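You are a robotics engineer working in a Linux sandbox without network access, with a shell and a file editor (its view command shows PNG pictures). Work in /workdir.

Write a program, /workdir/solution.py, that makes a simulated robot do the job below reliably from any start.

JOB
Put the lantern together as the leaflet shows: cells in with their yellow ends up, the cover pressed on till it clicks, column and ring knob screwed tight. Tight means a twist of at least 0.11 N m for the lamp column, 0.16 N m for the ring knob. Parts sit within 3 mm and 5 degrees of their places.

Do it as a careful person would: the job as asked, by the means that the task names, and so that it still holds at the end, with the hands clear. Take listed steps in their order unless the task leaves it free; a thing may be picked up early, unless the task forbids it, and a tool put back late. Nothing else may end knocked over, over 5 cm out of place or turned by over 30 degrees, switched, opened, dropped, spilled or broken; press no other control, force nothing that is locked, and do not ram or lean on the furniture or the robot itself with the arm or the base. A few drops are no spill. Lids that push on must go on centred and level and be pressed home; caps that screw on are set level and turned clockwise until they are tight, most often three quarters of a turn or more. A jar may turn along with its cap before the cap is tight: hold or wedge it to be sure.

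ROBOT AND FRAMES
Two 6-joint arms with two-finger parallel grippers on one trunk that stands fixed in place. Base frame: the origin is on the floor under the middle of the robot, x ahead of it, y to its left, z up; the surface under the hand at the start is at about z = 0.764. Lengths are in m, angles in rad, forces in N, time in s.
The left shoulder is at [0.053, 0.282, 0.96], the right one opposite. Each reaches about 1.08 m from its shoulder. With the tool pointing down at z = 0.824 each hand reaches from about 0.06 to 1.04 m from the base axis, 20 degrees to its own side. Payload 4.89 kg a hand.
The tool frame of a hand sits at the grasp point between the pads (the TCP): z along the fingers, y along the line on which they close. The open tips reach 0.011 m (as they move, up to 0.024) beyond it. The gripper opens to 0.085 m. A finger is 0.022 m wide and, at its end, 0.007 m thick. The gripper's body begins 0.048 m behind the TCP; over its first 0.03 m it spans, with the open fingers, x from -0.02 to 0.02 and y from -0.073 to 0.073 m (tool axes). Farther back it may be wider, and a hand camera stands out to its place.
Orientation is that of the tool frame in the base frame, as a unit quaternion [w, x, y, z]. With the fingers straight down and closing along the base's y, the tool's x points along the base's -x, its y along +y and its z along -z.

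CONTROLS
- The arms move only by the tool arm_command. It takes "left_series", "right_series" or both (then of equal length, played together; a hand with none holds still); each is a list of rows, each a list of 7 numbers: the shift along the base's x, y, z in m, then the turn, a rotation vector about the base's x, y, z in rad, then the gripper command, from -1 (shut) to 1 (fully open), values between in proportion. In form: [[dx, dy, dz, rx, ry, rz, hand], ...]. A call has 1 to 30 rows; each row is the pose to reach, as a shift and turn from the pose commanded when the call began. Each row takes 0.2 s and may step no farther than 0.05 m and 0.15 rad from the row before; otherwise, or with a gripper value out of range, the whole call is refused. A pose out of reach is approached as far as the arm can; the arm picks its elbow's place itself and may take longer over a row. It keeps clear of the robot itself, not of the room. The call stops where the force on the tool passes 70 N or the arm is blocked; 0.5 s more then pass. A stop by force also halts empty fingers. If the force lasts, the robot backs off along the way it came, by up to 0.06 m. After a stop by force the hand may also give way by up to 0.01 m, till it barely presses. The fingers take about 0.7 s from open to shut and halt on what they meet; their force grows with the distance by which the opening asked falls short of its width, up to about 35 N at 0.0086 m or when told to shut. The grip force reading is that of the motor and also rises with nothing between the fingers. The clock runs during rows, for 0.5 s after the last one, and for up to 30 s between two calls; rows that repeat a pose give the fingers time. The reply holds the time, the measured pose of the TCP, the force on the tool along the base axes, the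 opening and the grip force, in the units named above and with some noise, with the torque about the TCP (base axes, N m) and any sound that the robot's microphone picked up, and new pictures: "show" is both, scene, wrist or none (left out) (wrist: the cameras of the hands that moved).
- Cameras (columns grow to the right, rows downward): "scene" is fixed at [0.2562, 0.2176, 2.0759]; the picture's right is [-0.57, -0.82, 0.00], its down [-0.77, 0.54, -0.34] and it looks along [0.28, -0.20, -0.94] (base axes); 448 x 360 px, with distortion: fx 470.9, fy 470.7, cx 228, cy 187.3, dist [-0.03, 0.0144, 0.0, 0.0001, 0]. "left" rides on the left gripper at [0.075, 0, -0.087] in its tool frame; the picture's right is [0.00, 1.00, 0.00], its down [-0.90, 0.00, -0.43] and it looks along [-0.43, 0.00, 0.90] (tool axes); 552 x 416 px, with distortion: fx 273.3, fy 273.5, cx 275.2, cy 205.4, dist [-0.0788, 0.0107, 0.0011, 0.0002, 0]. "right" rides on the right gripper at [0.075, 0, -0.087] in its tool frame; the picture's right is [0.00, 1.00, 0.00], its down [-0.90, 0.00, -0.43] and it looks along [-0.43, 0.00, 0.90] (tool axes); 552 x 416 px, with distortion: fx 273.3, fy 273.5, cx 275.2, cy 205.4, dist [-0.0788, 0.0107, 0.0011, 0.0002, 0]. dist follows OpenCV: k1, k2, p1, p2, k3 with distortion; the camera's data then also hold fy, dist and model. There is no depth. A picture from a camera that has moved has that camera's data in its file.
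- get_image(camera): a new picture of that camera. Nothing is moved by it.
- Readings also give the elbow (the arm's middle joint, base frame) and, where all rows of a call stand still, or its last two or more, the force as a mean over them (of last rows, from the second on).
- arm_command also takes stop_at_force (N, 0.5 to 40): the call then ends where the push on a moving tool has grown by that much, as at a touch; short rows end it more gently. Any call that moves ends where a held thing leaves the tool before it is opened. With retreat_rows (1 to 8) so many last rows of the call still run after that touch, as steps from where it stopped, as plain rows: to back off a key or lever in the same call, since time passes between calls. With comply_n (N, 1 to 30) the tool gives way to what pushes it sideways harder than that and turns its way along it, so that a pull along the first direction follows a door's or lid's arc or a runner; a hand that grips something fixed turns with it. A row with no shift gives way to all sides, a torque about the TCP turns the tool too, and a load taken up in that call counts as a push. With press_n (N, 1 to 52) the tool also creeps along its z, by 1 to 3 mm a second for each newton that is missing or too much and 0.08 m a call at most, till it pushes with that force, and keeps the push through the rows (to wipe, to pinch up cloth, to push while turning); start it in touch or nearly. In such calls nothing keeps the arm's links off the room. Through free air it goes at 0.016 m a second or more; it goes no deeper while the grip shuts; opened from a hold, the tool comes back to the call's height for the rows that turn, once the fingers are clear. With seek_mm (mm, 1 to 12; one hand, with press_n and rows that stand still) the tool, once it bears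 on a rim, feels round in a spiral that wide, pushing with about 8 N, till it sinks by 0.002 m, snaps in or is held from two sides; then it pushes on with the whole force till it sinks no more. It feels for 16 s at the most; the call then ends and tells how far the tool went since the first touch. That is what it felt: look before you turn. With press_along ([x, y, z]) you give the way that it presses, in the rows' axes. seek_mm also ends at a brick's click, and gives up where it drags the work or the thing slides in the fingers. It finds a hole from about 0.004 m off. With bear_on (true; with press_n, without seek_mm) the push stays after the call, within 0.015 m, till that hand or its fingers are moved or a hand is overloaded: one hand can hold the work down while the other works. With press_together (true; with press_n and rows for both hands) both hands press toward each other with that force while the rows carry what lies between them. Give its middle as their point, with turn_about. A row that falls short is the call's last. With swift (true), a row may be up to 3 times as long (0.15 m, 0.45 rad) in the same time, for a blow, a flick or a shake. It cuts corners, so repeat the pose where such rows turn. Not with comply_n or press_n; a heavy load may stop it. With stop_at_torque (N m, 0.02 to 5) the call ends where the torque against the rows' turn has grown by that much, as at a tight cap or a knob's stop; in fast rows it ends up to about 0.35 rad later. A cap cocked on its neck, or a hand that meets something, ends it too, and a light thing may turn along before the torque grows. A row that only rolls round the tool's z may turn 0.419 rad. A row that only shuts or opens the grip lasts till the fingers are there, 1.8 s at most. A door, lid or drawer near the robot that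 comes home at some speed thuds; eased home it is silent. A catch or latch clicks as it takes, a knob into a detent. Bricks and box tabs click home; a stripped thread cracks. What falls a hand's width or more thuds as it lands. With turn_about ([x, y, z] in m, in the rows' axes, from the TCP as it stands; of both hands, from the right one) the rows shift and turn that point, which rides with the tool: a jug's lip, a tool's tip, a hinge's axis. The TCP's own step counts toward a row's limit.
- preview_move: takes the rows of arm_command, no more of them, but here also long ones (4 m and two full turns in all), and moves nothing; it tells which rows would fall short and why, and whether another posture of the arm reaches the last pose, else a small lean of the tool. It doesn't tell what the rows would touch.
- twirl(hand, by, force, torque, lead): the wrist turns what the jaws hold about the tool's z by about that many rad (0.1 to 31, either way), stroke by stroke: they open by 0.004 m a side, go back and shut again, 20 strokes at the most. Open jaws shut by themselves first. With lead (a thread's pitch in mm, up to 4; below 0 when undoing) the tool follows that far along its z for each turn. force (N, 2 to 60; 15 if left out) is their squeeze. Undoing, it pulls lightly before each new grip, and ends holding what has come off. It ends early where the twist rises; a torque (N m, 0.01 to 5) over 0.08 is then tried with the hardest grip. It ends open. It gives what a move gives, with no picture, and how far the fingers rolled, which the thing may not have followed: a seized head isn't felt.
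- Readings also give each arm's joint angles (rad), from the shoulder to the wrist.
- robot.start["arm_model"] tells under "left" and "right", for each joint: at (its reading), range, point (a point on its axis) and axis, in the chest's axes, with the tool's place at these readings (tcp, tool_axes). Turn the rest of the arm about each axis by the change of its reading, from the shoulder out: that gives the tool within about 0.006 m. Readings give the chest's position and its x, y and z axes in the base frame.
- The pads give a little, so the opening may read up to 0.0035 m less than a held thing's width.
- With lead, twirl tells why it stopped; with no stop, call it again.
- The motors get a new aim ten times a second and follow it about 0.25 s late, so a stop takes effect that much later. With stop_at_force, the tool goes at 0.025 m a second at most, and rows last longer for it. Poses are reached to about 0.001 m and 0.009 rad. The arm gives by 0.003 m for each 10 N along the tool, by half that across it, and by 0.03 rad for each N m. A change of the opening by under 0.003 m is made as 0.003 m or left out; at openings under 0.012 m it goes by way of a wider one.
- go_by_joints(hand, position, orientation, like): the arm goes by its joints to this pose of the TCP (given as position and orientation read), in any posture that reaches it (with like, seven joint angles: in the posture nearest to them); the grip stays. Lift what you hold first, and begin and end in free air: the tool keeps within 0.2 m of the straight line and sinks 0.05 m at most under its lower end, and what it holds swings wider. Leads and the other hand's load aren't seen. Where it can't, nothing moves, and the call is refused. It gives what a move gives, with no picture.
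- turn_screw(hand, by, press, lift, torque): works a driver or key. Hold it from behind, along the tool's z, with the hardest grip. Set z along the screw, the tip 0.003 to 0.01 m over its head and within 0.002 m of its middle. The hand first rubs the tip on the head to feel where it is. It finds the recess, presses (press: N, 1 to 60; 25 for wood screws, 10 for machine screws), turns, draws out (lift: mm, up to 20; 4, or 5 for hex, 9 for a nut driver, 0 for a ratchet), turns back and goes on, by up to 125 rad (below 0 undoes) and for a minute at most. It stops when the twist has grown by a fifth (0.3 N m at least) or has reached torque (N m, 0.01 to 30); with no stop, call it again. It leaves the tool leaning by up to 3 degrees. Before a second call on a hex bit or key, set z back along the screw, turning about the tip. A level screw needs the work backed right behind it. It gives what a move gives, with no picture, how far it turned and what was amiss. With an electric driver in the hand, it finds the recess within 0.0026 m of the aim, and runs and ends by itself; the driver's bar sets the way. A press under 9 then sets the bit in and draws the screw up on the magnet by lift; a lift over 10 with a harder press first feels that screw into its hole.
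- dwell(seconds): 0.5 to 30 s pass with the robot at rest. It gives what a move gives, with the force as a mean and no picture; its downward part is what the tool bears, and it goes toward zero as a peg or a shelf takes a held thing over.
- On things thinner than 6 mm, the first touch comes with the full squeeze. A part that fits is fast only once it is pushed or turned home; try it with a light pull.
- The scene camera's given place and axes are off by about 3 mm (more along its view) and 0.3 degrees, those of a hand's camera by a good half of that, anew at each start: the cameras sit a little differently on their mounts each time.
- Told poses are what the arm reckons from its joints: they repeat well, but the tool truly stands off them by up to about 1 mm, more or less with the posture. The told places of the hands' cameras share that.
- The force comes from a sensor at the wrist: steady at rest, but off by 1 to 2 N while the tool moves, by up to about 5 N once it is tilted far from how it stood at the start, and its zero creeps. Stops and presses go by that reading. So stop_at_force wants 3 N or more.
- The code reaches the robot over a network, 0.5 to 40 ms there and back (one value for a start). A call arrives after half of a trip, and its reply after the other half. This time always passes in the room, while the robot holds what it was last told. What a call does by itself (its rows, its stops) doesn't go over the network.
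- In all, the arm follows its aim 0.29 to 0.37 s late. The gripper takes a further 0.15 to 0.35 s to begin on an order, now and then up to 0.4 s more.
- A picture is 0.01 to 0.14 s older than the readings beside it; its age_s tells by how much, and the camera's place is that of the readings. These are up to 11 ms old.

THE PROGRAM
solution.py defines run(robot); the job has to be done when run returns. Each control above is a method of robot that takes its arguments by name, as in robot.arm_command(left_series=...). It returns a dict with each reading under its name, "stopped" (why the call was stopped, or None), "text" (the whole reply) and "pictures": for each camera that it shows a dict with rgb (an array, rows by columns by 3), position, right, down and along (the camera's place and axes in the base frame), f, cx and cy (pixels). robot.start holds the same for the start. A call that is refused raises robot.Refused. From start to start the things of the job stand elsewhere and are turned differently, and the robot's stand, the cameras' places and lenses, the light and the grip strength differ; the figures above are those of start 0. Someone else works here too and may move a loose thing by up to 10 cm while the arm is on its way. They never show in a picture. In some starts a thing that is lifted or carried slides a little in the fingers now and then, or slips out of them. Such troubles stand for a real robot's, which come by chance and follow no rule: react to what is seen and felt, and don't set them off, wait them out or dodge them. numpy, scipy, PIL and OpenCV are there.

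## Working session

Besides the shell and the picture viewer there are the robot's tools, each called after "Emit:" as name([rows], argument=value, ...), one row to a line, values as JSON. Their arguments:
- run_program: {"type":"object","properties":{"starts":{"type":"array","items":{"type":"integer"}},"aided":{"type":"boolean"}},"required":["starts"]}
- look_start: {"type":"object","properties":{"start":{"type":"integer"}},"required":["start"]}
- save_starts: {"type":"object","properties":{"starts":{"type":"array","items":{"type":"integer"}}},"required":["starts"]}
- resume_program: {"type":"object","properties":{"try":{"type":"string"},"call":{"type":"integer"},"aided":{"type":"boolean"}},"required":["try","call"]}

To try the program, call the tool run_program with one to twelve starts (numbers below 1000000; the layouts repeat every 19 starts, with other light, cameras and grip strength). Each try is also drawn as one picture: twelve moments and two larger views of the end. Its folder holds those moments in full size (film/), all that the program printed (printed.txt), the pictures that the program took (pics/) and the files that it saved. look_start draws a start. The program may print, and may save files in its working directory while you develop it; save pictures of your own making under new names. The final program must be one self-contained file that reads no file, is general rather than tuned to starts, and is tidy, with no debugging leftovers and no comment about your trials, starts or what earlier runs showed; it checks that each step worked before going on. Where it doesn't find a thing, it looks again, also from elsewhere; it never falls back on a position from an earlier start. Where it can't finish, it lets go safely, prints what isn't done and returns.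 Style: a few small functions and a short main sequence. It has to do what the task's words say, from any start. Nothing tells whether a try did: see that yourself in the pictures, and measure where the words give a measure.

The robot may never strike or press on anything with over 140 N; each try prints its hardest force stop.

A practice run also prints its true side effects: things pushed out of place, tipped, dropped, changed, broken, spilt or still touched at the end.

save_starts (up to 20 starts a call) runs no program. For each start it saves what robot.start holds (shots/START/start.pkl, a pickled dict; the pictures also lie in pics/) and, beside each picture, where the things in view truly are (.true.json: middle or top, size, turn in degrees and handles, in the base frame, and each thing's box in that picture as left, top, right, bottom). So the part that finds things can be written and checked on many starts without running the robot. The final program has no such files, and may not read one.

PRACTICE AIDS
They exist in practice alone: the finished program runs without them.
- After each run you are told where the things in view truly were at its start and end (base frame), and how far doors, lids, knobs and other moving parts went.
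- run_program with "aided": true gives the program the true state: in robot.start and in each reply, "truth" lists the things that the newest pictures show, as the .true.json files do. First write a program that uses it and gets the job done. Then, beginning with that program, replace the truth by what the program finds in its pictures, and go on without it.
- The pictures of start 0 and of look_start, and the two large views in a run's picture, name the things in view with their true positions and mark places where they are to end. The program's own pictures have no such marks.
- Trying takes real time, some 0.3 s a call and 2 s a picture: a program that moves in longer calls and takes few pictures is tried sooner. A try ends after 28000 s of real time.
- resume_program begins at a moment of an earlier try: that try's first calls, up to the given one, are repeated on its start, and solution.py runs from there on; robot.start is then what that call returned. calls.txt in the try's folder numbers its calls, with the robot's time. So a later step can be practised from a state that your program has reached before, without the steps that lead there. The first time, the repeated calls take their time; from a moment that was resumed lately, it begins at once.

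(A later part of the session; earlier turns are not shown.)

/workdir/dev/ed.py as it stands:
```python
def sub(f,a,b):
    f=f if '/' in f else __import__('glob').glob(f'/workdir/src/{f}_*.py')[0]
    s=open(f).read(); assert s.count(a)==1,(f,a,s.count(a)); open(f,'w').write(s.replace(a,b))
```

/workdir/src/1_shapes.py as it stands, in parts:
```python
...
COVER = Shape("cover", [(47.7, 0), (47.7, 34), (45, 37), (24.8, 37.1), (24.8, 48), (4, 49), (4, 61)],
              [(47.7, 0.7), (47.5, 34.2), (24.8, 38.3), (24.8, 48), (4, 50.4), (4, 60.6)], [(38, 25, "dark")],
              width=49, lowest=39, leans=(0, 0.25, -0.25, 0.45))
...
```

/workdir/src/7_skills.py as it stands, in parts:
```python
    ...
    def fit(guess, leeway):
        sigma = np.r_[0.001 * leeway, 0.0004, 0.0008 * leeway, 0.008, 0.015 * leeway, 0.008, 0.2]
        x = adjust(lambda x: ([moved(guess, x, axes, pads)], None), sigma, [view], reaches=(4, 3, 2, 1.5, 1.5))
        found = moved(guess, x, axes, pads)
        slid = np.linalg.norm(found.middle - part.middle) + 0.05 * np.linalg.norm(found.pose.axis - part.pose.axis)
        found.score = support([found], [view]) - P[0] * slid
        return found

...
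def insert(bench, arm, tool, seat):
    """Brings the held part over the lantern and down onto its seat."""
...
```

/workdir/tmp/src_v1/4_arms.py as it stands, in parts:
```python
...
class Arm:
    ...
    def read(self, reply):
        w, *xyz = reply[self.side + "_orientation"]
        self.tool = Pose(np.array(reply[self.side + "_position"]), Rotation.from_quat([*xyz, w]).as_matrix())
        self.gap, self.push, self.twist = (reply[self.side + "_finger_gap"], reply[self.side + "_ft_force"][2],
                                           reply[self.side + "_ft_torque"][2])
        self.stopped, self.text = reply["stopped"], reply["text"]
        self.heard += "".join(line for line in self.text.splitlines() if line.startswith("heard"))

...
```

```bash
cd /workdir; cat src/5_bench.py src/6_plans.py
```

```text
# ---------------------------------------------------------------- knowing the bench and moving over it

SURVEYS = [[(0.53, 0.33), (0.77, 0.33), (0.77, 0.1), (0.53, 0.1)],
           [(0.45, 0.2), (0.66, 0.42), (0.8, 0.2), (0.66, 0.0)]]


class Bench:
    """What is known: the table, the lantern as built so far (base first) and the loose parts."""

    def __init__(self, robot, wanted):
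        self.arms = [Arm(robot, "left"), Arm(robot, "right")]
        self.table = Table()
        self.wanted, self.lantern, self.loose = list(wanted), [], []

    def other(self, arm):
        return self.arms[1 - self.arms.index(arm)]

    def cloud(self, arm, without=None, other_at=None):
        """Points on all that this arm has to keep clear of."""
        other = self.other(arm)
        skins = [part.skin for part in self.lantern + self.loose if part is not without]
        return np.vstack([self.table.clutter, other.skin(other_at or other.tool), *skins])

    def travel(self, arm, goal):
        """Takes the hand to the goal: up, across and down, no higher than is needed."""
        cloud = self.cloud(arm)

        def risk(tool):
            return min(arm.risk(tool, max(arm.gap, arm.grip), cloud, self.table, arm.held), 100)

        floor = min(arm.tool.p[2], goal.p[2]) if arm.held else 0.93
        routes, unavoidable = [], max(risk(arm.tool), risk(goal))
        for z in floor + np.arange(12) * 0.025:
            stops = [arm.tool, arm.raised(arm.tool, z), arm.raised(goal, z), goal]
            legs = [arm.sweep(a, b) for a, b in zip(stops, stops[1:]) if a is not b]
            poses = [arm.tool, *itertools.chain(*legs)]
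            risks = [risk(pose) for a, b in zip(poses, poses[1:]) for pose in between(a, b, 0.021)]
            routes.append((max(risks), sum(risks), legs))
            if max(risks) < min(unavoidable + 0.05, 100) and sum(risks) < 3 * unavoidable + 0.2:
                break
        worst, _, legs = min(routes, key=lambda route: route[1])
        if worst >= 100 > unavoidable:
            raise Trouble(f"there is no clear way for the {arm.side} hand")
        for leg in legs:
            arm.follow(leg)

    def park(self, arm):
        if np.linalg.norm(arm.tool.p - arm.rest.p) > 0.01:
            self.travel(arm, arm.rest)

    def photograph(self, spots, bearing=0.0):
        """Pictures of the table from above, each hand taking its own side."""
        views = []
        for arm in self.arms:
            self.park(self.other(arm))
            arm.grip = OPEN
            for x, y in spots:
                tool = Pose(np.array([x, y * arm.sign, 1.06]), tool_frame(np.pi + bearing * arm.sign))
                self.travel(arm, tool)
                views.append(arm.look())
        return views

    def calibrate(self, arm):
        """Finds how the hand's camera sits on its mount, from views of the base from several sides."""
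        self.park(self.other(arm))
        base, views = self.lantern[0], []
        for bearing, lean in ((1.3, 0), (0, 0.45), (0, 0), (-1.3, 0)):
            R = tool_frame(np.pi + bearing - 0.3 * arm.sign, lean)
            self.travel(arm, Pose(base.pose.p + UP * 0.04 - R @ [-0.027, 0, 0.135], R))
            views.append(arm.look())

        def model(x):
            return [moved(base, np.r_[x[:3], 0, 0, 0, x[3]])], Pose(x[4:7], turn(x[7:]))

        sigma = [0.005, 0.005, 0.0005, 0.1] + [0.002] * 3 + [0.005] * 3
        lantern, fix = model(adjust(model, sigma, views, reaches=(5, 4, 3, 2, 1.5, 1.5)))
        if min(support(lantern, [view]) for view in views) < 0.3:
            raise Trouble("the base is not where it was seen")
        self.lantern, arm.camera_fix, arm.calibrated = lantern, fix, True

    def survey(self):
        """Finds the lantern and the parts still wanted; looks from other places if one is missing."""
        views = []
        for spots, bearing in zip(SURVEYS, (0.0, -0.8)):
            views += self.photograph(spots, bearing)
            if not self.table.board and not self.table.find(views) or not self.find_lantern(views):
                continue
            for arm in reversed(self.arms):
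                if not arm.calibrated:
                    self.calibrate(arm)
            for view in views:
                view.camera = view.told @ view.arm.camera_fix
            self.find_loose(views)
            if len(self.loose) == len(self.wanted):
                return
        if not self.lantern:
            raise Trouble("the board with the base is not to be seen")

    def find_lantern(self, views):
        if self.lantern and self.follow_lantern(best_views(views, self.lantern[0].middle)):
            return True
        if len(self.lantern) <= 1:
            self.lantern = [self.table.settled(base) or base for base in search(BASE, views, self.table, [])]
        return bool(self.lantern)

    def find_loose(self, views):
        """Keeps the parts that are still in their places and searches for the others."""
        known, self.loose = self.loose, []
        for shape in sorted(set(self.wanted), key=[HOOD, COVER, CELL, COLUMN, KNOB, CONE, GLOBE].index):
            others = self.lantern + self.loose
            fits = [self.refit(part, best_views(views, part.middle), others) for part in known if part.shape is shape]
            fits = [fit for fit in fits if fit.score > 1.5 * FOUND][:self.wanted.count(shape)]
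            if len(fits) < self.wanted.count(shape):
                fits += search(shape, views, self.table, others + fits, self.wanted.count(shape) - len(fits))
            self.loose += [self.table.settled(fit) or fit for fit in fits]

    def refit(self, part, views, others):
        """A loose part fitted to new pictures, near its old place."""
        flat = self.table.settled(part)
        leeway = {} if flat else {"height": 0.001, "tipping": 0.04}
        return refine(nudged(flat or part, views, others, 0.015), views, others, **leeway)

    def follow_part(self, part, views):
        """Updates a loose part from close pictures."""
        fit = self.refit(part, views, [other for other in self.lantern + self.loose if other is not part])
        if fit.score < FOUND:
            raise Trouble(f"the {part.shape.name} is no longer where it was")
        part.pose = fit.pose

    def follow_lantern(self, views, others=()):
        """Updates the lantern from pictures; False if it is not near its old place."""
        old, shift = self.lantern, slide_onto_edges(self.lantern, views, 0.008, others)[0]

        def model(x):
            move = Pose(old[0].pose.p + shift + x[:3], turn(UP * x[3]) @ old[0].pose.R) @ old[0].pose.inverse()
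            return [Part(part.shape, move @ part.pose) for part in old], None

        fit = model(adjust(model, [0.003, 0.003, 0.0001, 0.1], views, others))[0]
        if support(fit, views[-1:], others) < 0.25:
            return False
        self.lantern = fit
        return True

    def seat(self, place):
        return Pose(self.lantern[0].pose.world(place), np.eye(3))

    @property
    def lantern_top(self):
        return max(part.pose.p[2] + part.shape.length for part in self.lantern)


# ---------------------------------------------------------------- choosing how to take a part

HOVER = 0.05
ABOVE = 0.008


@dataclass
class Plan:
    """One carry: the grasp in the part's resting frame, and the poses of part and tool at the other end."""
    cost: float
    arm: Arm
    part: Part
    grasp: Pose
    target: Pose
    tool: Pose

    @property
    def pick(self):
        return resting_frame(self.part) @ self.grasp


def spun(angle):
    return Pose(np.zeros(3), turn(UP * angle))


def resting_frame(part):
    """The part's own frame; if it lies, spun so that y points up."""
    up = part.pose.R[2]
    return part.pose @ spun(np.arctan2(-up[0], up[1])) if part.lying else part.pose


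def standing_grasp(shape, lean):
    """The tool in the part's frame, with the lowest corner of the pads at the shape's lowest height."""
    R, x = tool_frame(0, lean), np.clip(0.02 * lean, -0.007, 0.007)
    height = shape.lowest + (0.011 - abs(x)) * abs(np.sin(lean))
    return Pose(UP * height - R @ [x, 0, tip_depth(shape.width)], R)


def lying_grasp(shape, lean):
    """The tool in the frame of a lying part, with the lowest corner of the pads a little under its axis."""
    R, bite = tool_frame(0, lean), max(0.0065, 0.4 * shape.radius)
    depth = (bite - 0.011 * abs(np.cos(lean))) / abs(np.sin(lean))
    return spun(np.sign(lean) * np.pi / 2) @ Pose(UP * shape.lying_grip - R @ [0, 0, tip_depth(shape.width) - depth], R)


def way_in(part, tool, extra=0.0):
    """The shift back from a grasp that brings the fingertips clear of the part."""
    way = UP if part.lying else part.pose.axis
    tips = tool.world(hand_points(part.shape.width, 2)[0])
    return way * ((part.skin @ way).max() - (tips @ way).min() + 0.01 + extra)


def cheapest(bench, arm, cloud, options, gap):
    """Of options (price, tool, way back, label), the one whose straight way is least tight: cost and label."""
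    best, choice = np.inf, None
    options = [(price + 0.05 * abs(arm.roll(tool)), tool, way, label) for price, tool, way, label in options]
    for price, tool, way, label in sorted(options, key=lambda option: option[0]):
        worst, steps = 0.0, np.linspace(0, 1, int(np.linalg.norm(way) / 0.025) + 2)
        for t in np.roll(steps, 1):
            if price + worst < best:
                worst = max(worst, arm.risk(tool.shifted(way * t), gap, cloud, bench.table))
        if price + worst < best:
            best, choice = price + worst, label
    return best, choice


def best_pick(bench, arm, cloud, part, grasp):
    """The grasp turned about the part's axis to where it has most room."""
    spins = (0, 0.2, -0.2) if part.lying else np.arange(24) * np.pi / 12
    fussy = part.lying or part.shape.ring is not None
    options = []
    for spin in spins:
        tool = resting_frame(part) @ spun(spin) @ grasp
        options.append((2 * fussy * abs(np.sin(spin)), tool, way_in(part, tool, HOVER), spun(spin) @ grasp))
    return cheapest(bench, arm, cloud, options, part.shape.width + APPROACH)


def best_plan(bench, part, grasps, targets, rise):
    """The best carry with one of the grasps (price, pose) to one of the targets (price, pose), or None."""
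    best = Plan(np.inf, *[None] * 5)
    for arm in bench.arms:
        cloud = bench.cloud(arm, part, bench.other(arm).rest)
        reach = 0.5 * np.linalg.norm(part.middle - arm.shoulder)
        for price, grasp in grasps:
            cost, chosen = best_pick(bench, arm, cloud, part, grasp) if price + reach < best.cost else (np.inf, None)
            if price + reach + cost < best.cost:
                options = [(toll, target @ grasp, UP * rise, target) for toll, target in targets]
                more, target = cheapest(bench, arm, cloud, options, part.shape.width + RELEASE)
                if price + reach + cost + more < best.cost:
                    best = Plan(price + reach + cost + more, arm, part, chosen, target, target @ grasp)
    return best if best.arm else None


def free_spots(bench, part, count=8):
    """Free places on the board, each with a price: best near the part and in easy reach of both arms."""
    board, room = bench.table.board, part.shape.radius + part.shape.length / 4
    spots = board.world(table_grid(0.0, (0, 0), BOARD_HALF - room - 0.01)[::4, ::4].reshape(-1, 3))
    cloud = np.vstack([bench.table.clutter, *[other.skin for other in bench.lantern + bench.loose if other is not part]])
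    free = cKDTree(cloud[:, :2]).query(spots[:, :2])[0] - room
    reach = np.max([np.linalg.norm((spots - arm.shoulder)[:, :2], axis=1) for arm in bench.arms], axis=0)
    prices = np.linalg.norm(spots - part.middle, axis=1) + 5 * np.maximum(reach - 0.8, 0) + 10 * np.maximum(0.05 - free, 0)
    chosen = []
    for k in np.argsort(prices):
        if free[k] > 0.015 and all(np.linalg.norm(spots[k] - spot) > 0.045 for _, spot in chosen):
            chosen.append((prices[k], spots[k]))
    return chosen[:count]


def standing_places(bench, part):
    return [(price, upright(spot, spot[2], yaw)) for price, spot in free_spots(bench, part) for yaw in np.arange(12) * np.pi / 6]


def lying_places(bench, part, righting):
    """Places to lay a part down such that it can be taken from there to stand it up."""
    places = []
    for (price, spot), yaw in itertools.product(free_spots(bench, part, 4), np.arange(12) * np.pi / 6):
        there = Part(part.shape, lying_at(part.shape, spot, spot[2], yaw))
        cost = min(best_pick(bench, arm, bench.cloud(arm, part, bench.other(arm).rest), there, righting)[0]
                   for arm in bench.arms)
        if cost < np.inf:
            places.append((price + cost, there.pose))
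    return places


def plan_carry(bench, part, seat):
    """A carry to the seat if there is one; else one that leaves the part handier. Tells which it is."""
    shape = part.shape
    if not part.lying:
        grasps = [(2 * abs(lean) + 0.2 * (lean < 0), standing_grasp(shape, lean)) for lean in shape.leans]
        seats = [(0.0, seat @ spun(yaw)) for yaw in np.arange(24) * np.pi / 12]
        direct = best_plan(bench, part, grasps, seats, bench.lantern_top + ABOVE - seat.p[2])
        return direct or best_plan(bench, part, grasps, standing_places(bench, part), 0.03), bool(direct)
    righting = [(3 * abs(lean - 0.77), lying_grasp(shape, lean)) for lean in (0.77, 0.65, 0.9)]
    plumb = [(2 * abs(off), lying_grasp(shape, side * np.pi / 2 + off)) for off in (0, 0.25, -0.25) for side in (1, -1)]
    return (best_plan(bench, part, righting, standing_places(bench, part), 0.03)
            or best_plan(bench, part, plumb, lying_places(bench, part, righting[0][1]), 0.03)), False
```

```bash
cd /workdir; cat src/7_skills.py; cat dev/wrap.py mk.sh dev/lib.py
```

```text
# ---------------------------------------------------------------- the steps

THREAD_PLAY = 0.004  # a part that is not yet screwed or pressed home rests this much over its seat
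TIGHTENING = {COLUMN: (0.24, 0.025), KNOB: (0.29, 0.06)}  # twist to reach, turn per step
BRACE_GAP = 0.064


def take(bench, plan):
    """Comes down on the part, looking twice, and grips it. Gives the way up that clears its place."""
    arm, part = plan.arm, plan.part
    bench.park(bench.other(arm))
    arm.grip = part.shape.width + APPROACH
    bench.travel(arm, plan.pick.shifted(way_in(part, plan.pick, HOVER)))
    bench.follow_part(part, [arm.look()])
    arm.slide(plan.pick.shifted(way_in(part, plan.pick)))
    bench.follow_part(part, [arm.look()])
    if arm.touch(plan.pick, force=6):
        raise Trouble(f"the fingers met something over the {part.shape.name}")
    arm.set_grip(0.0)
    if abs(arm.gap - part.shape.width) > 0.003:
        raise Trouble(f"the fingers did not close on the {part.shape.name}")
    arm.held = Part(part.shape, plan.pick.inverse() @ part.pose)
    bench.loose.remove(part)
    return UP * np.linalg.norm(way_in(part, plan.pick))


def gauge(arm, view):
    """Updates where the part sits in the fingers: as it was gripped, unless it has clearly slid or tipped."""
    tool = view.tool
    part, pads = Part(arm.held.shape, tool @ arm.held.pose), tool.world([0, 0, 0.012])
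    ray = unit(part.middle - view.camera.p)
    axes = np.c_[np.cross(tool.R[:, 1], ray), tool.R[:, 1], ray]

    def fit(guess, leeway):
        sigma = np.r_[0.001 * leeway, 0.0004, 0.0008 * leeway, 0.008, 0.015 * leeway, 0.008, 0.2]
        x = adjust(lambda x: ([moved(guess, x, axes, pads)], None), sigma, [view], reaches=(4, 3, 2, 1.5, 1.5))
        found = moved(guess, x, axes, pads)
        slid = np.linalg.norm(found.middle - part.middle) + 0.05 * np.linalg.norm(found.pose.axis - part.pose.axis)
        found.score = support([found], [view]) - P[0] * slid
        return found

    guesses = [nudged(moved(part, np.array([0, 0, depth, 0, tip, 0, 0]), axes, pads), [view], (), 0.008, axes.T[:1])
               for depth in np.linspace(-0.0075, 0.0075, 7) for tip in np.linspace(-0.12, 0.12, 7)]
    guesses.sort(key=lambda guess: -guess.score)
    best = max([fit(part, 1)] + [fit(guess, P[1]) for guess in guesses[:P[2]]], key=lambda found: found.score)
    arm.held.pose = tool.inverse() @ best.pose
    return best


import os; P=eval(os.environ.get('P','(6,5,8)'))
def aimed(arm, tool, target):
    """The planned tool pose, mended so that the held part comes to the target."""
    R = swing(tool.R @ arm.held.pose.axis, target.axis) @ tool.R
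    return Pose(target.p - R @ arm.held.pose.p, R)


def withdraw(bench, arm, top):
    """Straight up until the fingertips are over this height."""
    tips = arm.tool.world(hand_points(arm.gap, 2)[0])[:, 2].min()
    arm.slide(arm.tool.shifted(UP * max(top + 0.01 - tips, 0.01)))


def set_down(bench, arm, tool, target):
    """Puts the held part down on the board."""
    bench.travel(arm, aimed(arm, tool, target).shifted(UP * 0.025))
    gauge(arm, arm.look())
    goal = aimed(arm, tool, target)
    arm.slide(goal.shifted(UP * 0.008))
    arm.touch(goal.shifted(UP * -0.005), force=4)
    part = Part(arm.held.shape, arm.tool @ arm.held.pose)
    arm.let_go()
    bench.loose.append(bench.table.settled(part) or part)
    withdraw(bench, arm, part.skin[:, 2].max())


def sight(bench, arm, tool, seat):
    """Holds the part over the lantern and finds both in the hand's pictures. Gives the tool's goal and its way up."""
    def goal():
        return aimed(arm, tool, bench.seat(seat))

    way, views = UP * (bench.lantern_top + ABOVE - bench.seat(seat).p[2]), []
    if arm.held.shape.radius > 0.04:
        asides = [goal().shifted(way + tool.R @ aside * [1, 1, 0])
                  for aside in ([-0.08, 0, 0], [0, 0.1, 0], [0, -0.1, 0], [0.08, 0, 0])]
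        cloud = bench.cloud(arm)
        bench.travel(arm, min(asides, key=lambda pose: round(min(arm.risk(pose, arm.gap, cloud, bench.table), 9) + 0.3)))
        views.append(arm.look())
        if not bench.follow_lantern(views, [gauge(arm, views[-1])]):
            raise Trouble("the lantern is no longer where it was")
        views = []
    bench.travel(arm, goal().shifted(way))
    views.append(arm.look())
    if not bench.follow_lantern(views, [gauge(arm, views[-1])]):
        raise Trouble("the lantern is no longer where it was")
    return goal(), way


def lower(arm, goal):
    """Lowers the held part, feeling for the opening if it stands on a rim. True if it comes to its seat."""
    play = THREAD_PLAY if arm.held.shape in (COVER, COLUMN, KNOB) else 0.0
    for feel in (False, True):
        if feel:
            arm.press(8, 2, seek_mm=3)
            arm.ease()
        below = arm.tool.shifted(UP * (goal.p[2] - 0.006 - arm.tool.p[2]))
        if arm.touch(below) and arm.tool.p[2] - goal.p[2] < play + 0.003:
            return True
    return False


def insert(bench, arm, tool, seat):
    """Brings the held part over the lantern and down onto its seat."""
    for _ in range(3):
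        goal, way = sight(bench, arm, tool, seat)
        arm.slide(goal.shifted(way - UP * 0.002))
        if lower(arm, goal):
            return
        arm.slide(arm.tool.shifted(UP * (goal.p[2] + way[2] - arm.tool.p[2])))
    raise Trouble(f"the {arm.held.shape.name} does not go onto its seat")


def press_home(arm):
    for force in (25, 40):
        arm.press(force, 10)
        arm.ease()
        if "snap" in arm.heard or "click" in arm.heard:
            return
    raise Trouble("the cover did not click")


def brace(bench, arm):
    """Straddles the lantern with the open fingers and bears on the cover's shoulder. Gives the way back out."""
    other, options = bench.other(arm), []
    rolled = [other.skin(other.tool @ spun(angle)) for angle in np.arange(1, 8) * np.pi / 4]
    for bearing, lean in itertools.product(np.arange(24) * np.pi / 12, (1.0, 1.1)):
        R = tool_frame(bearing, lean)
        tool = Pose(bench.seat(SHOULDER).p + UP * 0.008 - R @ [0.011, 0, tip_depth(BRACE_GAP)], R)
        options.append((0.0, tool, heading(bearing) * 0.08, (tool, heading(bearing) * 0.08)))
    cost, choice = cheapest(bench, arm, np.vstack([bench.cloud(arm), *rolled]), options, BRACE_GAP)
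    if not choice:
        raise Trouble("the other hand can't get at the lantern to hold it")
    (tool, way), arm.grip = choice, BRACE_GAP
    bench.travel(arm, tool.shifted(way))
    arm.slide(tool)
    if not arm.touch(tool.shifted(UP * -0.018), force=4):
        raise Trouble("the other hand did not meet the cover")
    arm.press(15, 3, bear_on=True)
    return [tool, tool.shifted(way)]


def tighten(arm, shape):
    """Turns on in small steps, with a full grip, until the twist is there."""
    twist, step = TIGHTENING[shape]
    for _ in range(3):
        if arm.roll(arm.tool) > 0.3:
            arm.follow(arm.sweep(arm.tool, arm.tool @ spun(-np.pi)))
        arm.command(np.zeros((4, 6)))
        idle = arm.twist
        arm.set_grip(0.0)
        while arm.twist - idle < twist and arm.roll(arm.tool) < MAX_ROLL - step:
            arm.command([[0, 0, 0, 0, 0, -step]] * 4)
        tight = arm.twist - idle >= twist
        arm.set_grip(shape.width + RELEASE)
        if tight:
            return
    raise Trouble(f"the {shape.name} does not come tight")


def screw(bench, arm):
    """Runs the held part down its thread and tightens it, while the other hand holds the lantern."""
    shape, helper = arm.held.shape, bench.other(arm)
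    way_out = brace(bench, helper)
    try:
        arm.held, arm.grip = None, shape.width + RELEASE
        for _ in range(3):
            arm.read(arm.robot.twirl(hand=arm.side, by=12, force=15, torque=0.2, lead=1.25))
            if "twist" in arm.text:
                return tighten(arm, shape)
        raise Trouble(f"the {shape.name} turns without taking the thread")
    finally:
        helper.ease()
        for pose in way_out:
            helper.slide(pose)


def fasten(bench, arm, seat):
    """Makes the seated part fast, lets go and checks that it is there."""
    shape = arm.held.shape
    if shape is COVER:
        press_home(arm)
    if shape in TIGHTENING:
        screw(bench, arm)
    else:
        arm.let_go()
    withdraw(bench, arm, max(bench.lantern_top, bench.seat(seat).p[2] + shape.length) + 0.01)
    bench.lantern.append(Part(shape, bench.seat(seat)))
    view = arm.look()
    if not bench.follow_lantern([view]) or support(bench.lantern[-1:], [view], bench.lantern[:-1]) < 0.1:
        bench.lantern.pop()
        raise Trouble(f"the {shape.name} is not seen on the lantern")
    bench.wanted.remove(shape)


def recover(bench):
    """Empties the hands safely and takes them up, clear of everything."""
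    for arm in bench.arms:
        if arm.held and abs(arm.gap - arm.held.shape.width) <= 0.005:
            part = Part(arm.held.shape, arm.tool @ arm.held.pose)
            grasp = Pose(np.zeros(3), np.eye(3)) @ arm.held.pose.inverse()
            options = [(price, target @ grasp, UP * 0.03, target) for price, target in standing_places(bench, part)]
            _, target = cheapest(bench, arm, bench.cloud(arm), options, part.shape.width + RELEASE)
            set_down(bench, arm, target @ grasp, target)
        elif arm.grip == 0:
            arm.held = None
            arm.set_grip(arm.gap + APPROACH)
        if arm.tool.p[2] < 0.95:
            arm.play(between(arm.tool, arm.tool.shifted(UP * 0.04)))


def carry(bench, shape, seat):
    """One carry of a part of this shape. True if that has put it on the lantern."""
    def off_seat(part):
        return np.linalg.norm(part.pose.p - bench.seat(seat).p)

    parts = sorted((part for part in bench.loose if part.shape is shape), key=lambda part: (part.lying, off_seat(part)))
    plans = (plan_carry(bench, part, bench.seat(seat)) for part in parts)
    plan, direct = next((choice for choice in plans if choice[0]), (None, False))
    if not plan:
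        raise Trouble(f"no {shape.name} is found that can be taken")
    arm, way_up = plan.arm, take(bench, plan)
    if not direct or off_seat(plan.part) > 0.007 or not lower(arm, aimed(arm, arm.tool, bench.seat(seat))):
        arm.slide(arm.tool.shifted(way_up))
        if not direct:
            set_down(bench, arm, plan.tool, plan.target)
            return False
        insert(bench, arm, plan.tool, seat)
    fasten(bench, arm, seat)
    return True


def install(bench, shape, seat):
    """Brings one part to its seat, by way of other places if need be; after trouble it looks again."""
    troubles = 0
    for _ in range(12):
        try:
            if carry(bench, shape, seat):
                return
        except Trouble as trouble:
            troubles += 1
            if troubles > 3:
                raise
            print(f"Looking again: {trouble}.")
            recover(bench)
            bench.loose.insert(0, Part(shape, bench.seat(seat)))
            bench.survey()
    raise Trouble(f"the {shape.name} could not be brought within reach")


# Each part with the place of its foot in the base's frame, in the leaflet's order.
SHOULDER = (0, 0, 0.077)
STEPS = [(CELL, (*socket / 1000, 0.006)) for socket in SOCKETS] + [
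    (COVER, (0, 0, 0.04)), (COLUMN, (0, 0, 0.089)), (CONE, (0, 0, 0.089)),
    (GLOBE, SHOULDER), (HOOD, (0, 0, 0.166)), (KNOB, (0, 0, 0.192))]


def run(robot):
    bench = Bench(robot, [shape for shape, _ in STEPS])
    try:
        bench.survey()
        for shape, seat in STEPS:
            install(bench, shape, seat)
        print("The lantern is together.")
    except Trouble as trouble:
        print(f"Stopped: {trouble}. Not done: {', '.join(shape.name for shape in bench.wanted)}.")
        recover(bench)
    for arm in bench.arms:
        bench.park(arm)


# ======== development logging
import pickle, time, traceback
_N={'rechargeable cell':CELL,'lantern base':BASE,'battery cover':COVER,'lamp column':COLUMN,'reflector cone':CONE,'lantern globe':GLOBE,'lantern hood':HOOD,'ring knob':KNOB}
_S={'truth':[], 'looks':[], 'log':[], 'n':0, 'clock':0}
def _log(*a): _S['log'].append(f"[{_S['n']} {_S['clock']:.0f}s] "+' '.join(str(x) for x in a))
def _r(v,k=1000,d=1): return np.round(np.asarray(v)*k,d).tolist()
def _err(part):
    c=[t for t in _S['truth'] if _N.get(t['name']) is part.shape]
    if not c: return ''
    t=min(c,key=lambda t:np.linalg.norm(t['centre']-part.middle))
    return f"err {_r(part.middle-t['centre'])} tilt {np.degrees(np.arccos(min(1,abs(part.pose.axis[2])))):.1f}/{t['tilt']}"
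class _Robot:
    def __init__(s,r): s._r=r; s.start=r.start; s.Refused=r.Refused
    def __getattr__(s,name):
        f=getattr(s._r,name)
        def g(**k):
            r=f(**k); _S['n']+=1; _S['clock']=r.get('clock',_S['clock'])
            if name=='get_image': _S['truth']=r.get('truth') or []
            else:
                side=k.get('hand') or ('left' if 'left_series' in k else 'right')
                odd=[l[:170] for l in r['text'].split('\n') if not l.startswith(('left','right','chest','clock')) and 'force on the tool changed' not in l]
                opts={a:b for a,b in k.items() if 'series' not in a}
                if odd or opts: _log('   ',name,side[0],opts,'p',_r(r[side+'_position']),'F',r[side+'_ft_force'],'gap',r[side+'_finger_gap'],'STOP' if r['stopped'] else '',odd)
                elif len(k[side+'_series'])==4 and k[side+'_series'][0]==k[side+'_series'][3]: _S['log'][-1]+=f" {r[side+'_ft_torque'][2]}"
            return r
        return g
def _wrap(owner,name,after):
    f=owner[name] if isinstance(owner,dict) else getattr(owner,name)
    def g(*a,**k):
        r=f(*a,**k); after(r,*a); return r
    owner.__setitem__(name,g) if isinstance(owner,dict) else setattr(owner,name,g)
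_G=globals()
def _look(v,arm):
    B=_S['bench']; P=lambda ps:[(p.shape.name,p.pose.p,p.pose.R) for p in ps]
    _S['looks'].append(dict(n=_S['n'],side=arm.side,p=arm.tool.p,R=arm.tool.R,gap=arm.gap,fix=(arm.camera_fix.p,arm.camera_fix.R),truth=_S['truth'],
        lens={k:x for k,x in v.lens.items() if k!='rgb'},held=P([arm.held] if arm.held else []),lantern=P(B.lantern),loose=P(B.loose)))
_wrap(Arm,'look',_look)
_wrap(Bench,'__init__',lambda r,b,*a:_S.__setitem__('bench',b))
_wrap(Bench,'survey',lambda r,b:_log('survey',' '.join('%s %.2f%s'%(p.shape.name,p.score,'~'*bool(p.lying)) for p in b.loose)))
_wrap(Bench,'calibrate',lambda r,b,a:_log('calib',a.side,_r(a.camera_fix.p),_r(Rotation.from_matrix(a.camera_fix.R).as_rotvec()),_err(b.lantern[0])))
_wrap(Bench,'refit',lambda r,b,p,*a:_log('  refit',p.shape.name,'%.2f'%r.score,'moved',_r(r.middle-p.middle),_err(r)))
_wrap(Bench,'follow_lantern',lambda r,b,v,o=():_log('  lantern',r,'%.2f'%support(b.lantern,v[-1:],o),'last %.2f'%support(b.lantern[-1:],v[-1:],[*b.lantern[:-1],*o]),_r(b.lantern[0].pose.p),_err(b.lantern[0])))
_wrap(_G,'gauge',lambda r,a,v:_log('  gauge','%.2f'%r.score,_r(a.held.pose.p),'ax',_r(a.held.pose.axis,1,3),_err(r)))
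_wrap(_G,'plan_carry',lambda r,b,p,s:_log('plan',p.shape.name,r[0] and (r[0].arm.side,round(float(r[0].cost),2),'direct' if r[1] else _r(r[0].target.p,1,3),'hand',_r((r[0].grasp.inverse()@resting_frame(p).inverse()@p.pose).p))))
_wrap(_G,'sight',lambda r,b,a,t,s:_log('  goal',_r(r[0].p)))
_print=print
def print(*a): _log('PRINT',*a); _print(f"[{_S['n']}]",*a)
_run=run
def run(robot):
    t0=time.time(); c0=time.process_time()
    try: _run(_Robot(robot))
    except Exception: print(traceback.format_exc()[-900:])
    _print('calls',_S['n'],'clock',round(_S['clock']),'real',round(time.time()-t0),'cpu',round(time.process_time()-c0))
    open('log.txt','w').write('\n'.join(_S['log'])+'\n'); pickle.dump(_S['looks'],open('looks.pkl','wb'))
#!/bin/sh
cd /workdir; if [ "$1" = final ]; then cat src/[0-9]*.py > solution.py; else cat src/[0-9]*.py dev/wrap.py > solution.py; fi; python -m py_compile solution.py
import glob, pickle, json, sys, time
src=''.join(open(f).read() for f in sorted(glob.glob('/workdir/src/[0-9]*.py')))
exec(compile(src,'solution','exec'))
from PIL import Image
NAMES={'rechargeable cell':CELL,'lantern base':BASE,'battery cover':COVER,'lamp column':COLUMN,'reflector cone':CONE,'lantern globe':GLOBE,'lantern hood':HOOD,'ring knob':KNOB}
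def true_part(t,board=None):
    s=NAMES[t['name']]; y=np.radians(t['yaw']); c=np.array(t['centre'])
    if t['tilt']>60: R=turn(UP*y)@turn([np.radians(t['tilt']),0,0])
    elif t['tilt']>2 and board is not None:
        d=c[:2]-board[:2]; k=np.argmax(np.abs(d)-BOARD_HALF); o=np.zeros(3); o[k]=np.sign(d[k])
        R=turn(np.cross(UP,o)*np.radians(t['tilt']))
    else: R=turn(UP*(y+(np.pi/2 if s is BASE else 0)))
    return Part(s,Pose(c-R[:,2]*t['size'][2]/2,R))
def draw(view,parts,others=(),scale=3,half=70,centre=None):
    im=cv2.resize(np.ascontiguousarray(view.lens['rgb']),None,fx=scale,fy=scale,interpolation=cv2.INTER_CUBIC)
    for p in parts:
        _,px,n=contour(view,p,[o for o in [*others,*parts] if o is not p])
        for u in px: cv2.circle(im,tuple(np.round((u+0.5)*scale-0.5).astype(int).tolist()),1,(0,255,0),-1)
    if half is None: return im[::-1,::-1]
    c=view.project((parts[0].middle if centre is None else centre)[None])[0]*scale
    return cv2.getRectSubPix(im,(int(2*half*scale),)*2,tuple(c.tolist()))[::-1,::-1]
def sheet(ims,cols,f='/workdir/tmp/a.png'):
    ims=list(ims)+[np.zeros_like(ims[0])]*(-len(ims)%cols)
    Image.fromarray(np.vstack([np.hstack(ims[i:i+cols]) for i in range(0,len(ims),cols)])).save(f)

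import os
SH={s.name:s for s in NAMES.values()}
class Look:
    def __init__(s,run,d):
        s.__dict__.update(d); s.run=run
        P=lambda ps:[Part(SH[n],Pose(p,R)) for n,p,R in ps]
        s.held,s.lantern,s.loose=P(d['held']),P(d['lantern']),P(d['loose'])
        s.tool=Pose(d['p'],d['R'])
    @cached_property
    def view(s):
        f=s.file; assert s.side in f
        v=View(dict(s.lens,rgb=np.array(Image.open(f).convert('RGB'))),s.tool,s.gap); v.camera=v.told@Pose(*s.fix); return v
    def true(s,shape): return [t for t in s.truth if NAMES.get(t['name']) is shape]
def looks(run):
    fs=[f for f in sorted(glob.glob(f'/workdir/runs/{run}/pics/*.png')) if '/000_' not in f]
    ds=pickle.load(open(f'/workdir/runs/{run}/looks.pkl','rb'))
    if len(fs)!=len(ds): print('pics',len(fs),'looks',len(ds))
    return {d['n']:Look(run,dict(d,file=f)) for d,f in zip(ds,fs)}
```

```bash
cd /workdir; cat dev/lantern_test.py dev/bundle2.py dev/gauge_test.py dev/ed.py dev/show.sh; ls runs | tail -20
```

```text
import sys; sys.path.insert(0,'/workdir/dev')
from survey_test import *
from collections import defaultdict
class A: pass
def one(run):
    L=looks(run); ls=list(L.values()); b=Bench.__new__(Bench); rng=np.random.default_rng(0); out=[]
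    for k,l in enumerate(ls):
        if not l.lantern or np.linalg.norm((l.p-l.lantern[0].pose.p)[:2])>(.11 if l.held else .04) or l.gap>.08 or (l.held and l.p[2]<.87): continue
        ts=l.true(COVER) if len(l.lantern)>4 else l.true(BASE)
        if not ts: continue
        others=[]; kind=l.lantern[-1].shape.name+' on'
        if l.held:
            a=A(); a.held=l.held[0]; others=[gauge(a,l.view)]; kind=a.held.shape.name+(' aside' if np.linalg.norm((others[0].pose.p-l.lantern[0].pose.p)[:2])>.04 else ' held')
        b.lantern=l.lantern; ok=b.follow_lantern([l.view],others); fit=b.lantern
        e=np.linalg.norm((fit[0].pose.p-ts[0]['centre'])[:2])*1000
        out.append((kind,'true',e,support(fit,[l.view],others),np.linalg.norm((l.lantern[0].pose.p-ts[0]['centre'])[:2])*1000,run,l.n))
        for d in(.003,.006,.02,.05):
            s=heading(rng.uniform(0,7))*d; b.lantern=[Part(p.shape,p.pose.shifted(s)) for p in fit]; ok=b.follow_lantern([l.view],others)
            out.append((kind,d,ok,np.linalg.norm(b.lantern[0].pose.p-fit[0].pose.p)*1000))
        del l.view
    return out
if __name__=='__main__':
    from multiprocessing import Pool
    cv2.setNumThreads(1); R=defaultdict(list)
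    with Pool(2) as p:
        for r in p.imap(one,[r for r in sorted(os.listdir('/workdir/runs')) if any(r.startswith(a) for a in sys.argv[1:])]):
            for x in r: R[x[:2]].append(x[2:])
    P=lambda X,i,q,d=1:np.round(np.percentile([x[i] for x in X],q),d).tolist()
    for s in sorted({k[0] for k in R}):
        T=R[s,'true']
        print(f'{s:12}',len(T),'xy',P(T,0,[50,100]),'prior',P(T,2,[50,100]),'score',P(T,1,[0,50],2),max(T)[3][4:],max(T)[4],'| wrong/lost',[f"{sum(ok and e>1 for ok,e in R[s,d])}/{sum(not ok for ok,e in R[s,d])}" for d in(.003,.006,.02,.05)])
# refits the shapes' rims from close and in-hand looks of logged runs
import sys; sys.path.insert(0,'/workdir/dev')
from lib import *
name,kind=sys.argv[1:3]; S=SH[name]
if S is CONE:
    S.rims=np.array([(21.7,0.2),(22.3,8.2),(15.5,18.1),(12.2,18.1),(12.4,1.4)])/1000; S.profile=np.array([(22,0),(22.2,8.3),(15.4,18)])/1000
inst=[]
for run in [r for r in sorted(os.listdir('/workdir/runs')) if r[:3]>='016']:
    for n,l in looks(run).items():
        c=l.true(S)
        if not c: continue
        if l.held and l.held[0].shape is S and kind in('held','both'):
            p=Part(S,l.tool@l.held[0].pose); t=min(c,key=lambda t:np.linalg.norm(t['centre']-p.middle))
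            if np.linalg.norm(t['centre']-p.middle)<0.002 and t['tilt']<2: inst.append([p,np.zeros(7),np.array([6e-4]*3+[.01]*3+[.2]),l.view])
        elif not l.held and kind in('table','both'):
            for p in l.loose:
                if p.shape is S and np.linalg.norm(l.tool.p-p.middle)<0.13 and l.view.sees(p.middle[None])[0] and l.tool.local(p.middle)[1]**2<.01**2:
                    t=min(c,key=lambda t:np.linalg.norm(t['centre']-p.middle))
                    if np.linalg.norm(t['centre']-p.middle)<0.002 and t['tilt'] in(0,90) and abs(abs(p.pose.axis[2])-(t['tilt']==0))<.001: inst.append([p,np.zeros(7),np.array([1e-3,1e-3,5e-4]+[.003]*2+[.03,.2]),l.view])
print(len(inst))
def groups(s,pts):
    r,h=np.hypot(pts[:,0],pts[:,1]),pts[:,2]; rad=unit(pts*[1,1,0]); out=[]; used=np.zeros(len(pts),bool)
    for j,(r0,h0) in enumerate(s.rims):
        m=(abs(r-r0)<1e-7)&(abs(h-h0)<1e-7); used|=m; out+=[(('rim',j,0),m,rad),(('rim',j,1),m,UP+0*rad)]
    if s.ring is not None:
        h0,r0,t0=s.ring; o=unit((pts-UP*h0)*[1,0,1]); q=pts-UP*h0-o*r0; m=abs(np.linalg.norm(q,axis=1)-t0)<1e-7; used|=m
        out+=[(('ring',0,0),m,UP+0*rad),(('ring',0,1),m,o),(('ring',0,2),m,unit(q))]
    for j,((r0,h0),(r1,h1)) in enumerate(zip(s.profile,s.profile[1:])):
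        if h1-h0>=0.005: out.append((('wall',j,0),~used&(h>h0)&(h<h1),rad))
    return out
keys=sorted({g[0] for g in groups(S,np.ones((1,3)))}); N0=len(inst)*7; N=N0+len(keys)
for it,reach in enumerate((4,3,3,2.5,2,2,1.5,1.5,1.5,1.5)):
    H=np.zeros((N,N)); g=np.zeros(N); W=np.zeros(N); C=np.zeros(N); E=[]
    for k,(p0,x,_,v) in enumerate(inst):
        p=moved(p0,x); pts,px,n=contour(v,p,[])
        off,st=nearest_edges(v,S,px,n,reach); w=st/(1+(off/(0.3*reach))**2)**2; J=np.zeros((len(pts),N)); e=1e-5; E.append((w*off**2).sum()/w.sum())
        for j in range(7): J[:,k*7+j]=((v.project(moved(p0,x+e*np.eye(7)[j]).pose.world(pts))-px)*n).sum(1)/e
        for key,m,dirs in groups(S,pts):
            i=N0+keys.index(key); J[:,i]+=m*((v.project(p.pose.world(pts+e*dirs))-px)*n).sum(1)/e; W[i]+=(w*m).sum(); C[i]+=m.sum()
        H+=J.T*w@J; g+=J.T@(w*off)
    sig=np.r_[np.concatenate([i[2] for i in inst]),np.full(len(keys),0.0005)]
    x0=np.r_[np.concatenate([i[1] for i in inst]),np.zeros(len(keys))]
    dx=np.linalg.solve(H+np.diag(sig**-2.),g-x0/sig**2)
    for k,i in enumerate(inst): i[1]+=dx[k*7:k*7+7]
    for key,d in zip(keys,dx[N0:]):
        if key[0]=='rim': S.rims[key[1],key[2]]+=d
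        if key[0]=='ring': S.ring[key[2]]+=d
        if key[0]=='wall': S.profile[key[1]:key[1]+2,0]+=d
q=lambda kind,j:'%.2f/%d'%(W[N0+keys.index((kind,j,0))]/(C[N0+keys.index((kind,j,0))]+1),C[N0+keys.index((kind,j,0))]/len(inst))
print(name,kind,'rms %.2f'%np.sqrt(np.mean(E)),'rims',' '.join('(%.1f,%.1f|%s)'%(*r*1000,q('rim',j)) for j,r in enumerate(S.rims)),'prof',np.round(S.profile*1000,1).tolist(),[q(*k[:2]) for k in keys if k[0]=='wall'],None if S.ring is None else np.round(S.ring*1000,1))
if len(sys.argv)>3: sheet([draw(v,[moved(p,x)],scale=int(sys.argv[3]),half=200/int(sys.argv[3])) for p,x,_,v in inst[:8]],4)
import sys; sys.path.insert(0,'/workdir/dev')
from survey_test import *
from collections import defaultdict
class A: pass
def one(run):
    L=looks(run); ls=list(L.values()); rng=np.random.default_rng(0); out=[]
    for k,l in enumerate(ls):
        if not l.held or ls[k-1].held or not l.true(l.held[0].shape): continue
        h=l.held[0]; S=h.shape; a=A(); a.held=Part(S,h.pose); p=Part(S,l.tool@h.pose)
        t=min(l.true(S),key=lambda t:np.linalg.norm(t['centre']-p.middle))
        f=gauge(a,l.view); e=(f.middle-t['centre'])*1000; tilt=np.degrees(np.arccos(min(1,f.pose.axis[2]))); kind=S.name+('/' if abs(h.pose.axis[2])<.85 else '')
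        out.append((kind,'true',np.linalg.norm(e[:2]),abs(e[2]),abs(tilt-t['tilt']),f.score,run,l.n))
        ref=Part(S,a.held.pose)
        for j in range(6):
            an=rng.uniform(0,7); d=rng.uniform(.002,.007); tip=rng.uniform(-.1,.1)*(j%2)
            a.held=moved(ref,np.array([d*np.cos(an),0,d*np.sin(an),0,tip,0,0]),pivot=np.array([0,0,.01]))
            g=gauge(a,l.view); out.append((kind,'slid',np.linalg.norm((g.pose.p-f.pose.p)[:2])*1000,np.degrees(np.arccos(min(1,g.pose.axis@f.pose.axis))),g.score))
        del l.view
    return out
if __name__=='__main__':
    from multiprocessing import Pool
    cv2.setNumThreads(1); R=defaultdict(list)
    with Pool(2) as p:
        for r in p.imap(one,[r for r in sorted(os.listdir('/workdir/runs')) if any(r.startswith(a) for a in sys.argv[1:])]):
            for x in r: R[x[:2]].append(x[2:])
    P=lambda X,i,q,d=1:np.round(np.percentile([x[i] for x in X],q),d).tolist()
    for s in sorted({k[0] for k in R}):
        T,W=R[s,'true'],R[s,'slid']
        print(f'{s:7}',len(T),'xy',P(T,0,[50,100]),'z',P(T,1,[50,100]),'tilt',P(T,2,[50,100]),'score',P(T,3,[0,50],2),max(T)[4][4:],max(T)[5],'| slid xy',P(W,0,[50,80,95,100]),'tilt',P(W,1,[50,95]))
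def sub(f,a,b):
    f=f if '/' in f else __import__('glob').glob(f'/workdir/src/{f}_*.py')[0]
    s=open(f).read(); assert s.count(a)==1,(f,a,s.count(a)); open(f,'w').write(s.replace(a,b))
#!/bin/sh
awk -v a=$2 -v b=$3 '{n=substr($1,2)+0; if(n>=a&&n<=b) print}' /workdir/runs/$1/log.txt | cut -c1-${4:-210}
008_start4
009_start4
010_start4
011_start4
012_start4
013_start0
013_start13
013_start2
014_start0
015_start0
016_start0
016_start13
017_start1
017_start10
017_start3
017_start5
017_start6
017_start7
017_start8
017_start9
```

```bash
cd /workdir; export OMP_NUM_THREADS=1; python - <<'E'
import re
s=open('dev/bundle2.py').read()
s=s.replace("inst=[]\n","if S is COVER and os.environ.get('R'): S.rims=np.array(eval(os.environ['R']))/1000\ninst=[]\n",1)
open('dev/bundle2.py','w').write(s)
E
python dev/bundle2.py cover table 2; R="[(47.7,.7),(47.7,34.2),(45.3,37),(24.8,37.2),(24.8,48),(23.6,49),(4,49.2),(4,60.6)]" python dev/bundle2.py cover both 2
```

```text
20
cover table rms 0.21 rims (47.3,0.2|0.70/20) (47.5,33.8|0.30/62) (24.6,39.3|0.43/22) (24.6,48.6|0.33/49) (3.8,50.6|0.62/7) (4.0,61.0|0.51/12) prof [[47.5, 0.0], [47.5, 34.0], [45.0, 37.0], [24.6, 37.1], [24.6, 48.0], [4.0, 49.0], [4.0, 61.0]] ['0.69/22', '0.52/6', '0.61/6'] None
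38
cover both rms 0.22 rims (47.7,0.1|0.65/21) (47.7,34.1|0.23/54) (44.9,37.5|0.43/55) (24.6,38.3|0.46/22) (24.8,47.7|0.26/46) (23.8,49.4|0.16/46) (3.8,50.0|0.51/7) (4.0,60.4|0.49/12) prof [[47.8, 0.0], [47.8, 34.0], [45.0, 37.0], [24.6, 37.1], [24.6, 48.0], [4.0, 49.0], [4.0, 61.0]] ['0.74/22', '0.54/6', '0.45/6'] None
```

View /workdir/tmp/a.png

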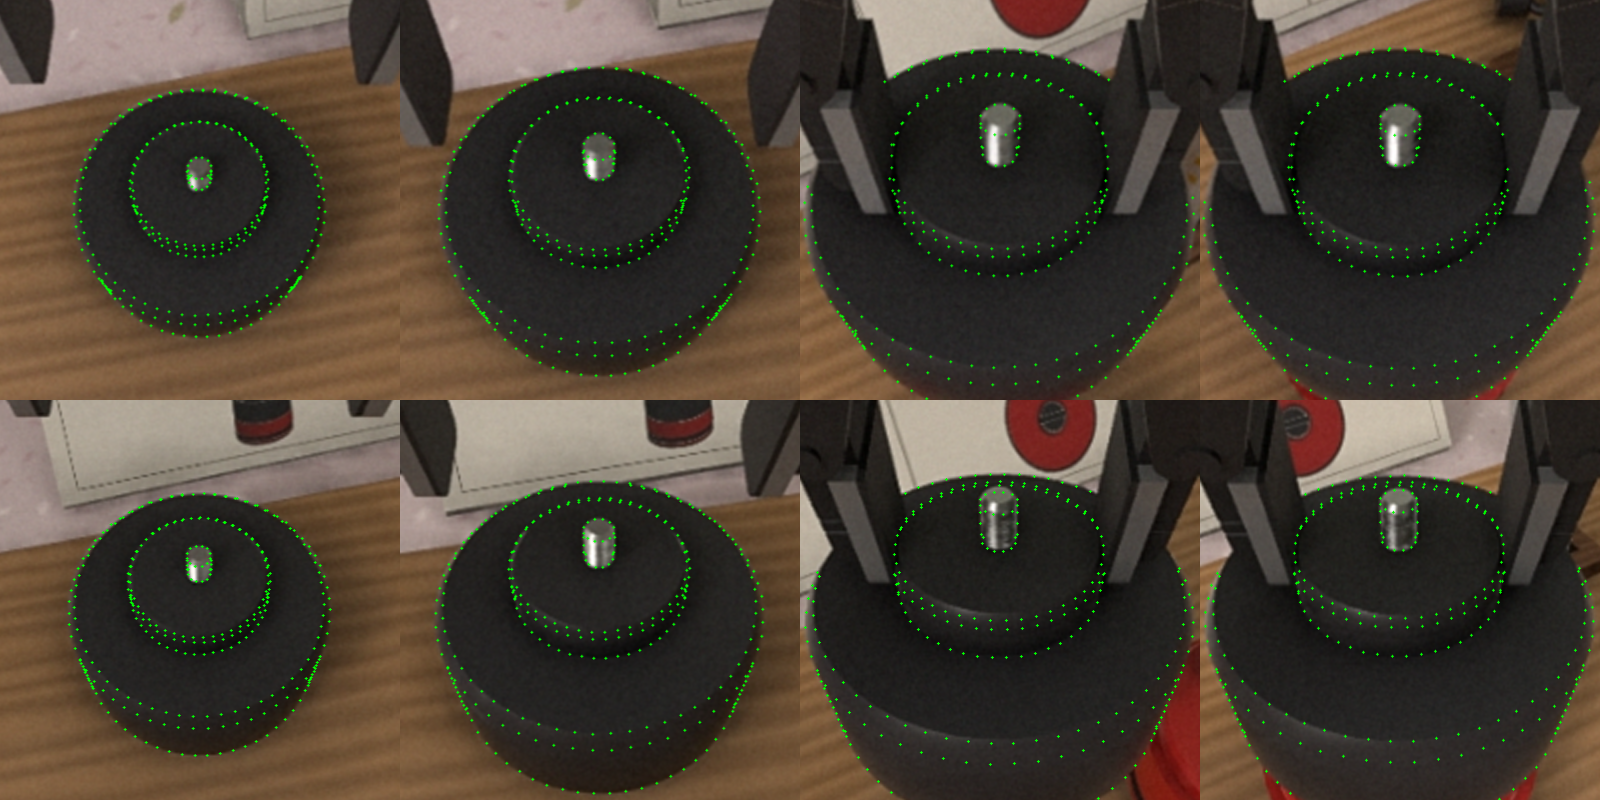

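```bash
cd /workdir; export OMP_NUM_THREADS=1; python - <<'E'
import sys; sys.path.insert(0,'dev')
from ed import sub
sub('1',"[(47.7, 0.7), (47.5, 34.2), (24.8, 38.3), (24.8, 48), (4, 50.4), (4, 60.6)], [(38, 25, \"dark\")],",
 "[(47.6, 0.2), (47.6, 34), (44.9, 37.4), (24.6, 38.5), (24.6, 48.4), (3.9, 50.2), (4, 60.6)],\n              [(38, 25, \"dark\")],")
sub('7',"import os; P=eval(os.environ.get('P','(6,5,8)'))\n","")
sub('7',"P[0] * slid","6 * slid")
sub('7',"fit(guess, P[1]) for guess in guesses[:P[2]]","fit(guess, 5) for guess in guesses[:8]")
E
time python dev/lantern_test.py 016 017
```

```text
cell held    30 xy [0.9, 1.9] prior [0.8, 1.9] score [0.6, 0.65] start3 123 | wrong/lost ['0/0', '0/0', '11/19', '0/30']
cell on      30 xy [0.8, 1.9] prior [0.8, 2.3] score [0.55, 0.63] start3 91 | wrong/lost ['0/0', '0/0', '0/30', '0/30']
column held  10 xy [0.7, 1.4] prior [0.8, 1.0] score [0.4, 0.49] start8 152 | wrong/lost ['0/0', '0/0', '0/10', '0/10']
column on    10 xy [0.8, 1.1] prior [2.2, 5.7] score [0.44, 0.55] start9 150 | wrong/lost ['0/0', '0/0', '0/10', '0/10']
cone held    12 xy [1.0, 1.6] prior [0.9, 1.2] score [0.52, 0.59] start10 192 | wrong/lost ['0/0', '0/0', '0/12', '0/12']
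cone on      8 xy [1.0, 1.5] prior [0.9, 1.5] score [0.49, 0.54] start10 197 | wrong/lost ['1/0', '2/0', '0/8', '0/8']
cover aside  10 xy [0.7, 1.9] prior [0.8, 1.7] score [0.48, 0.62] start3 141 | wrong/lost ['0/0', '0/0', '0/10', '5/5']
cover held   10 xy [0.5, 1.9] prior [0.8, 1.9] score [0.56, 0.62] start3 145 | wrong/lost ['0/0', '0/1', '8/2', '0/10']
cover on     10 xy [0.8, 1.0] prior [0.5, 1.4] score [0.52, 0.55] start7 151 | wrong/lost ['0/0', '0/0', '0/10', '0/10']
globe held   8 xy [0.7, 1.7] prior [0.9, 1.5] score [0.41, 0.45] start9 179 | wrong/lost ['0/0', '0/0', '0/8', '0/8']
globe on     8 xy [0.7, 1.5] prior [0.5, 1.7] score [0.46, 0.5] start9 184 | wrong/lost ['0/0', '0/0', '0/8', '0/8']
hood aside   8 xy [0.8, 1.1] prior [0.7, 1.5] score [0.39, 0.5] start8 222 | wrong/lost ['0/0', '0/0', '0/8', '0/8']
hood held    8 xy [0.8, 1.0] prior [0.8, 1.6] score [0.37, 0.44] start10 274 | wrong/lost ['3/1', '4/2', '0/8', '1/7']
hood on      8 xy [1.1, 1.5] prior [1.3, 2.8] score [0.4, 0.49] start9 206 | wrong/lost ['0/0', '0/0', '0/8', '0/8']
knob held    7 xy [0.9, 1.5] prior [0.9, 1.5] score [0.41, 0.47] start10 310 | wrong/lost ['0/0', '0/0', '0/7', '0/7']
knob on      7 xy [0.8, 1.2] prior [0.8, 1.6] score [0.41, 0.43] start6 280 | wrong/lost ['0/0', '0/0', '0/7', '0/7']
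real	0m47.963s
user	1m32.201s
sys	0m2.245s
```

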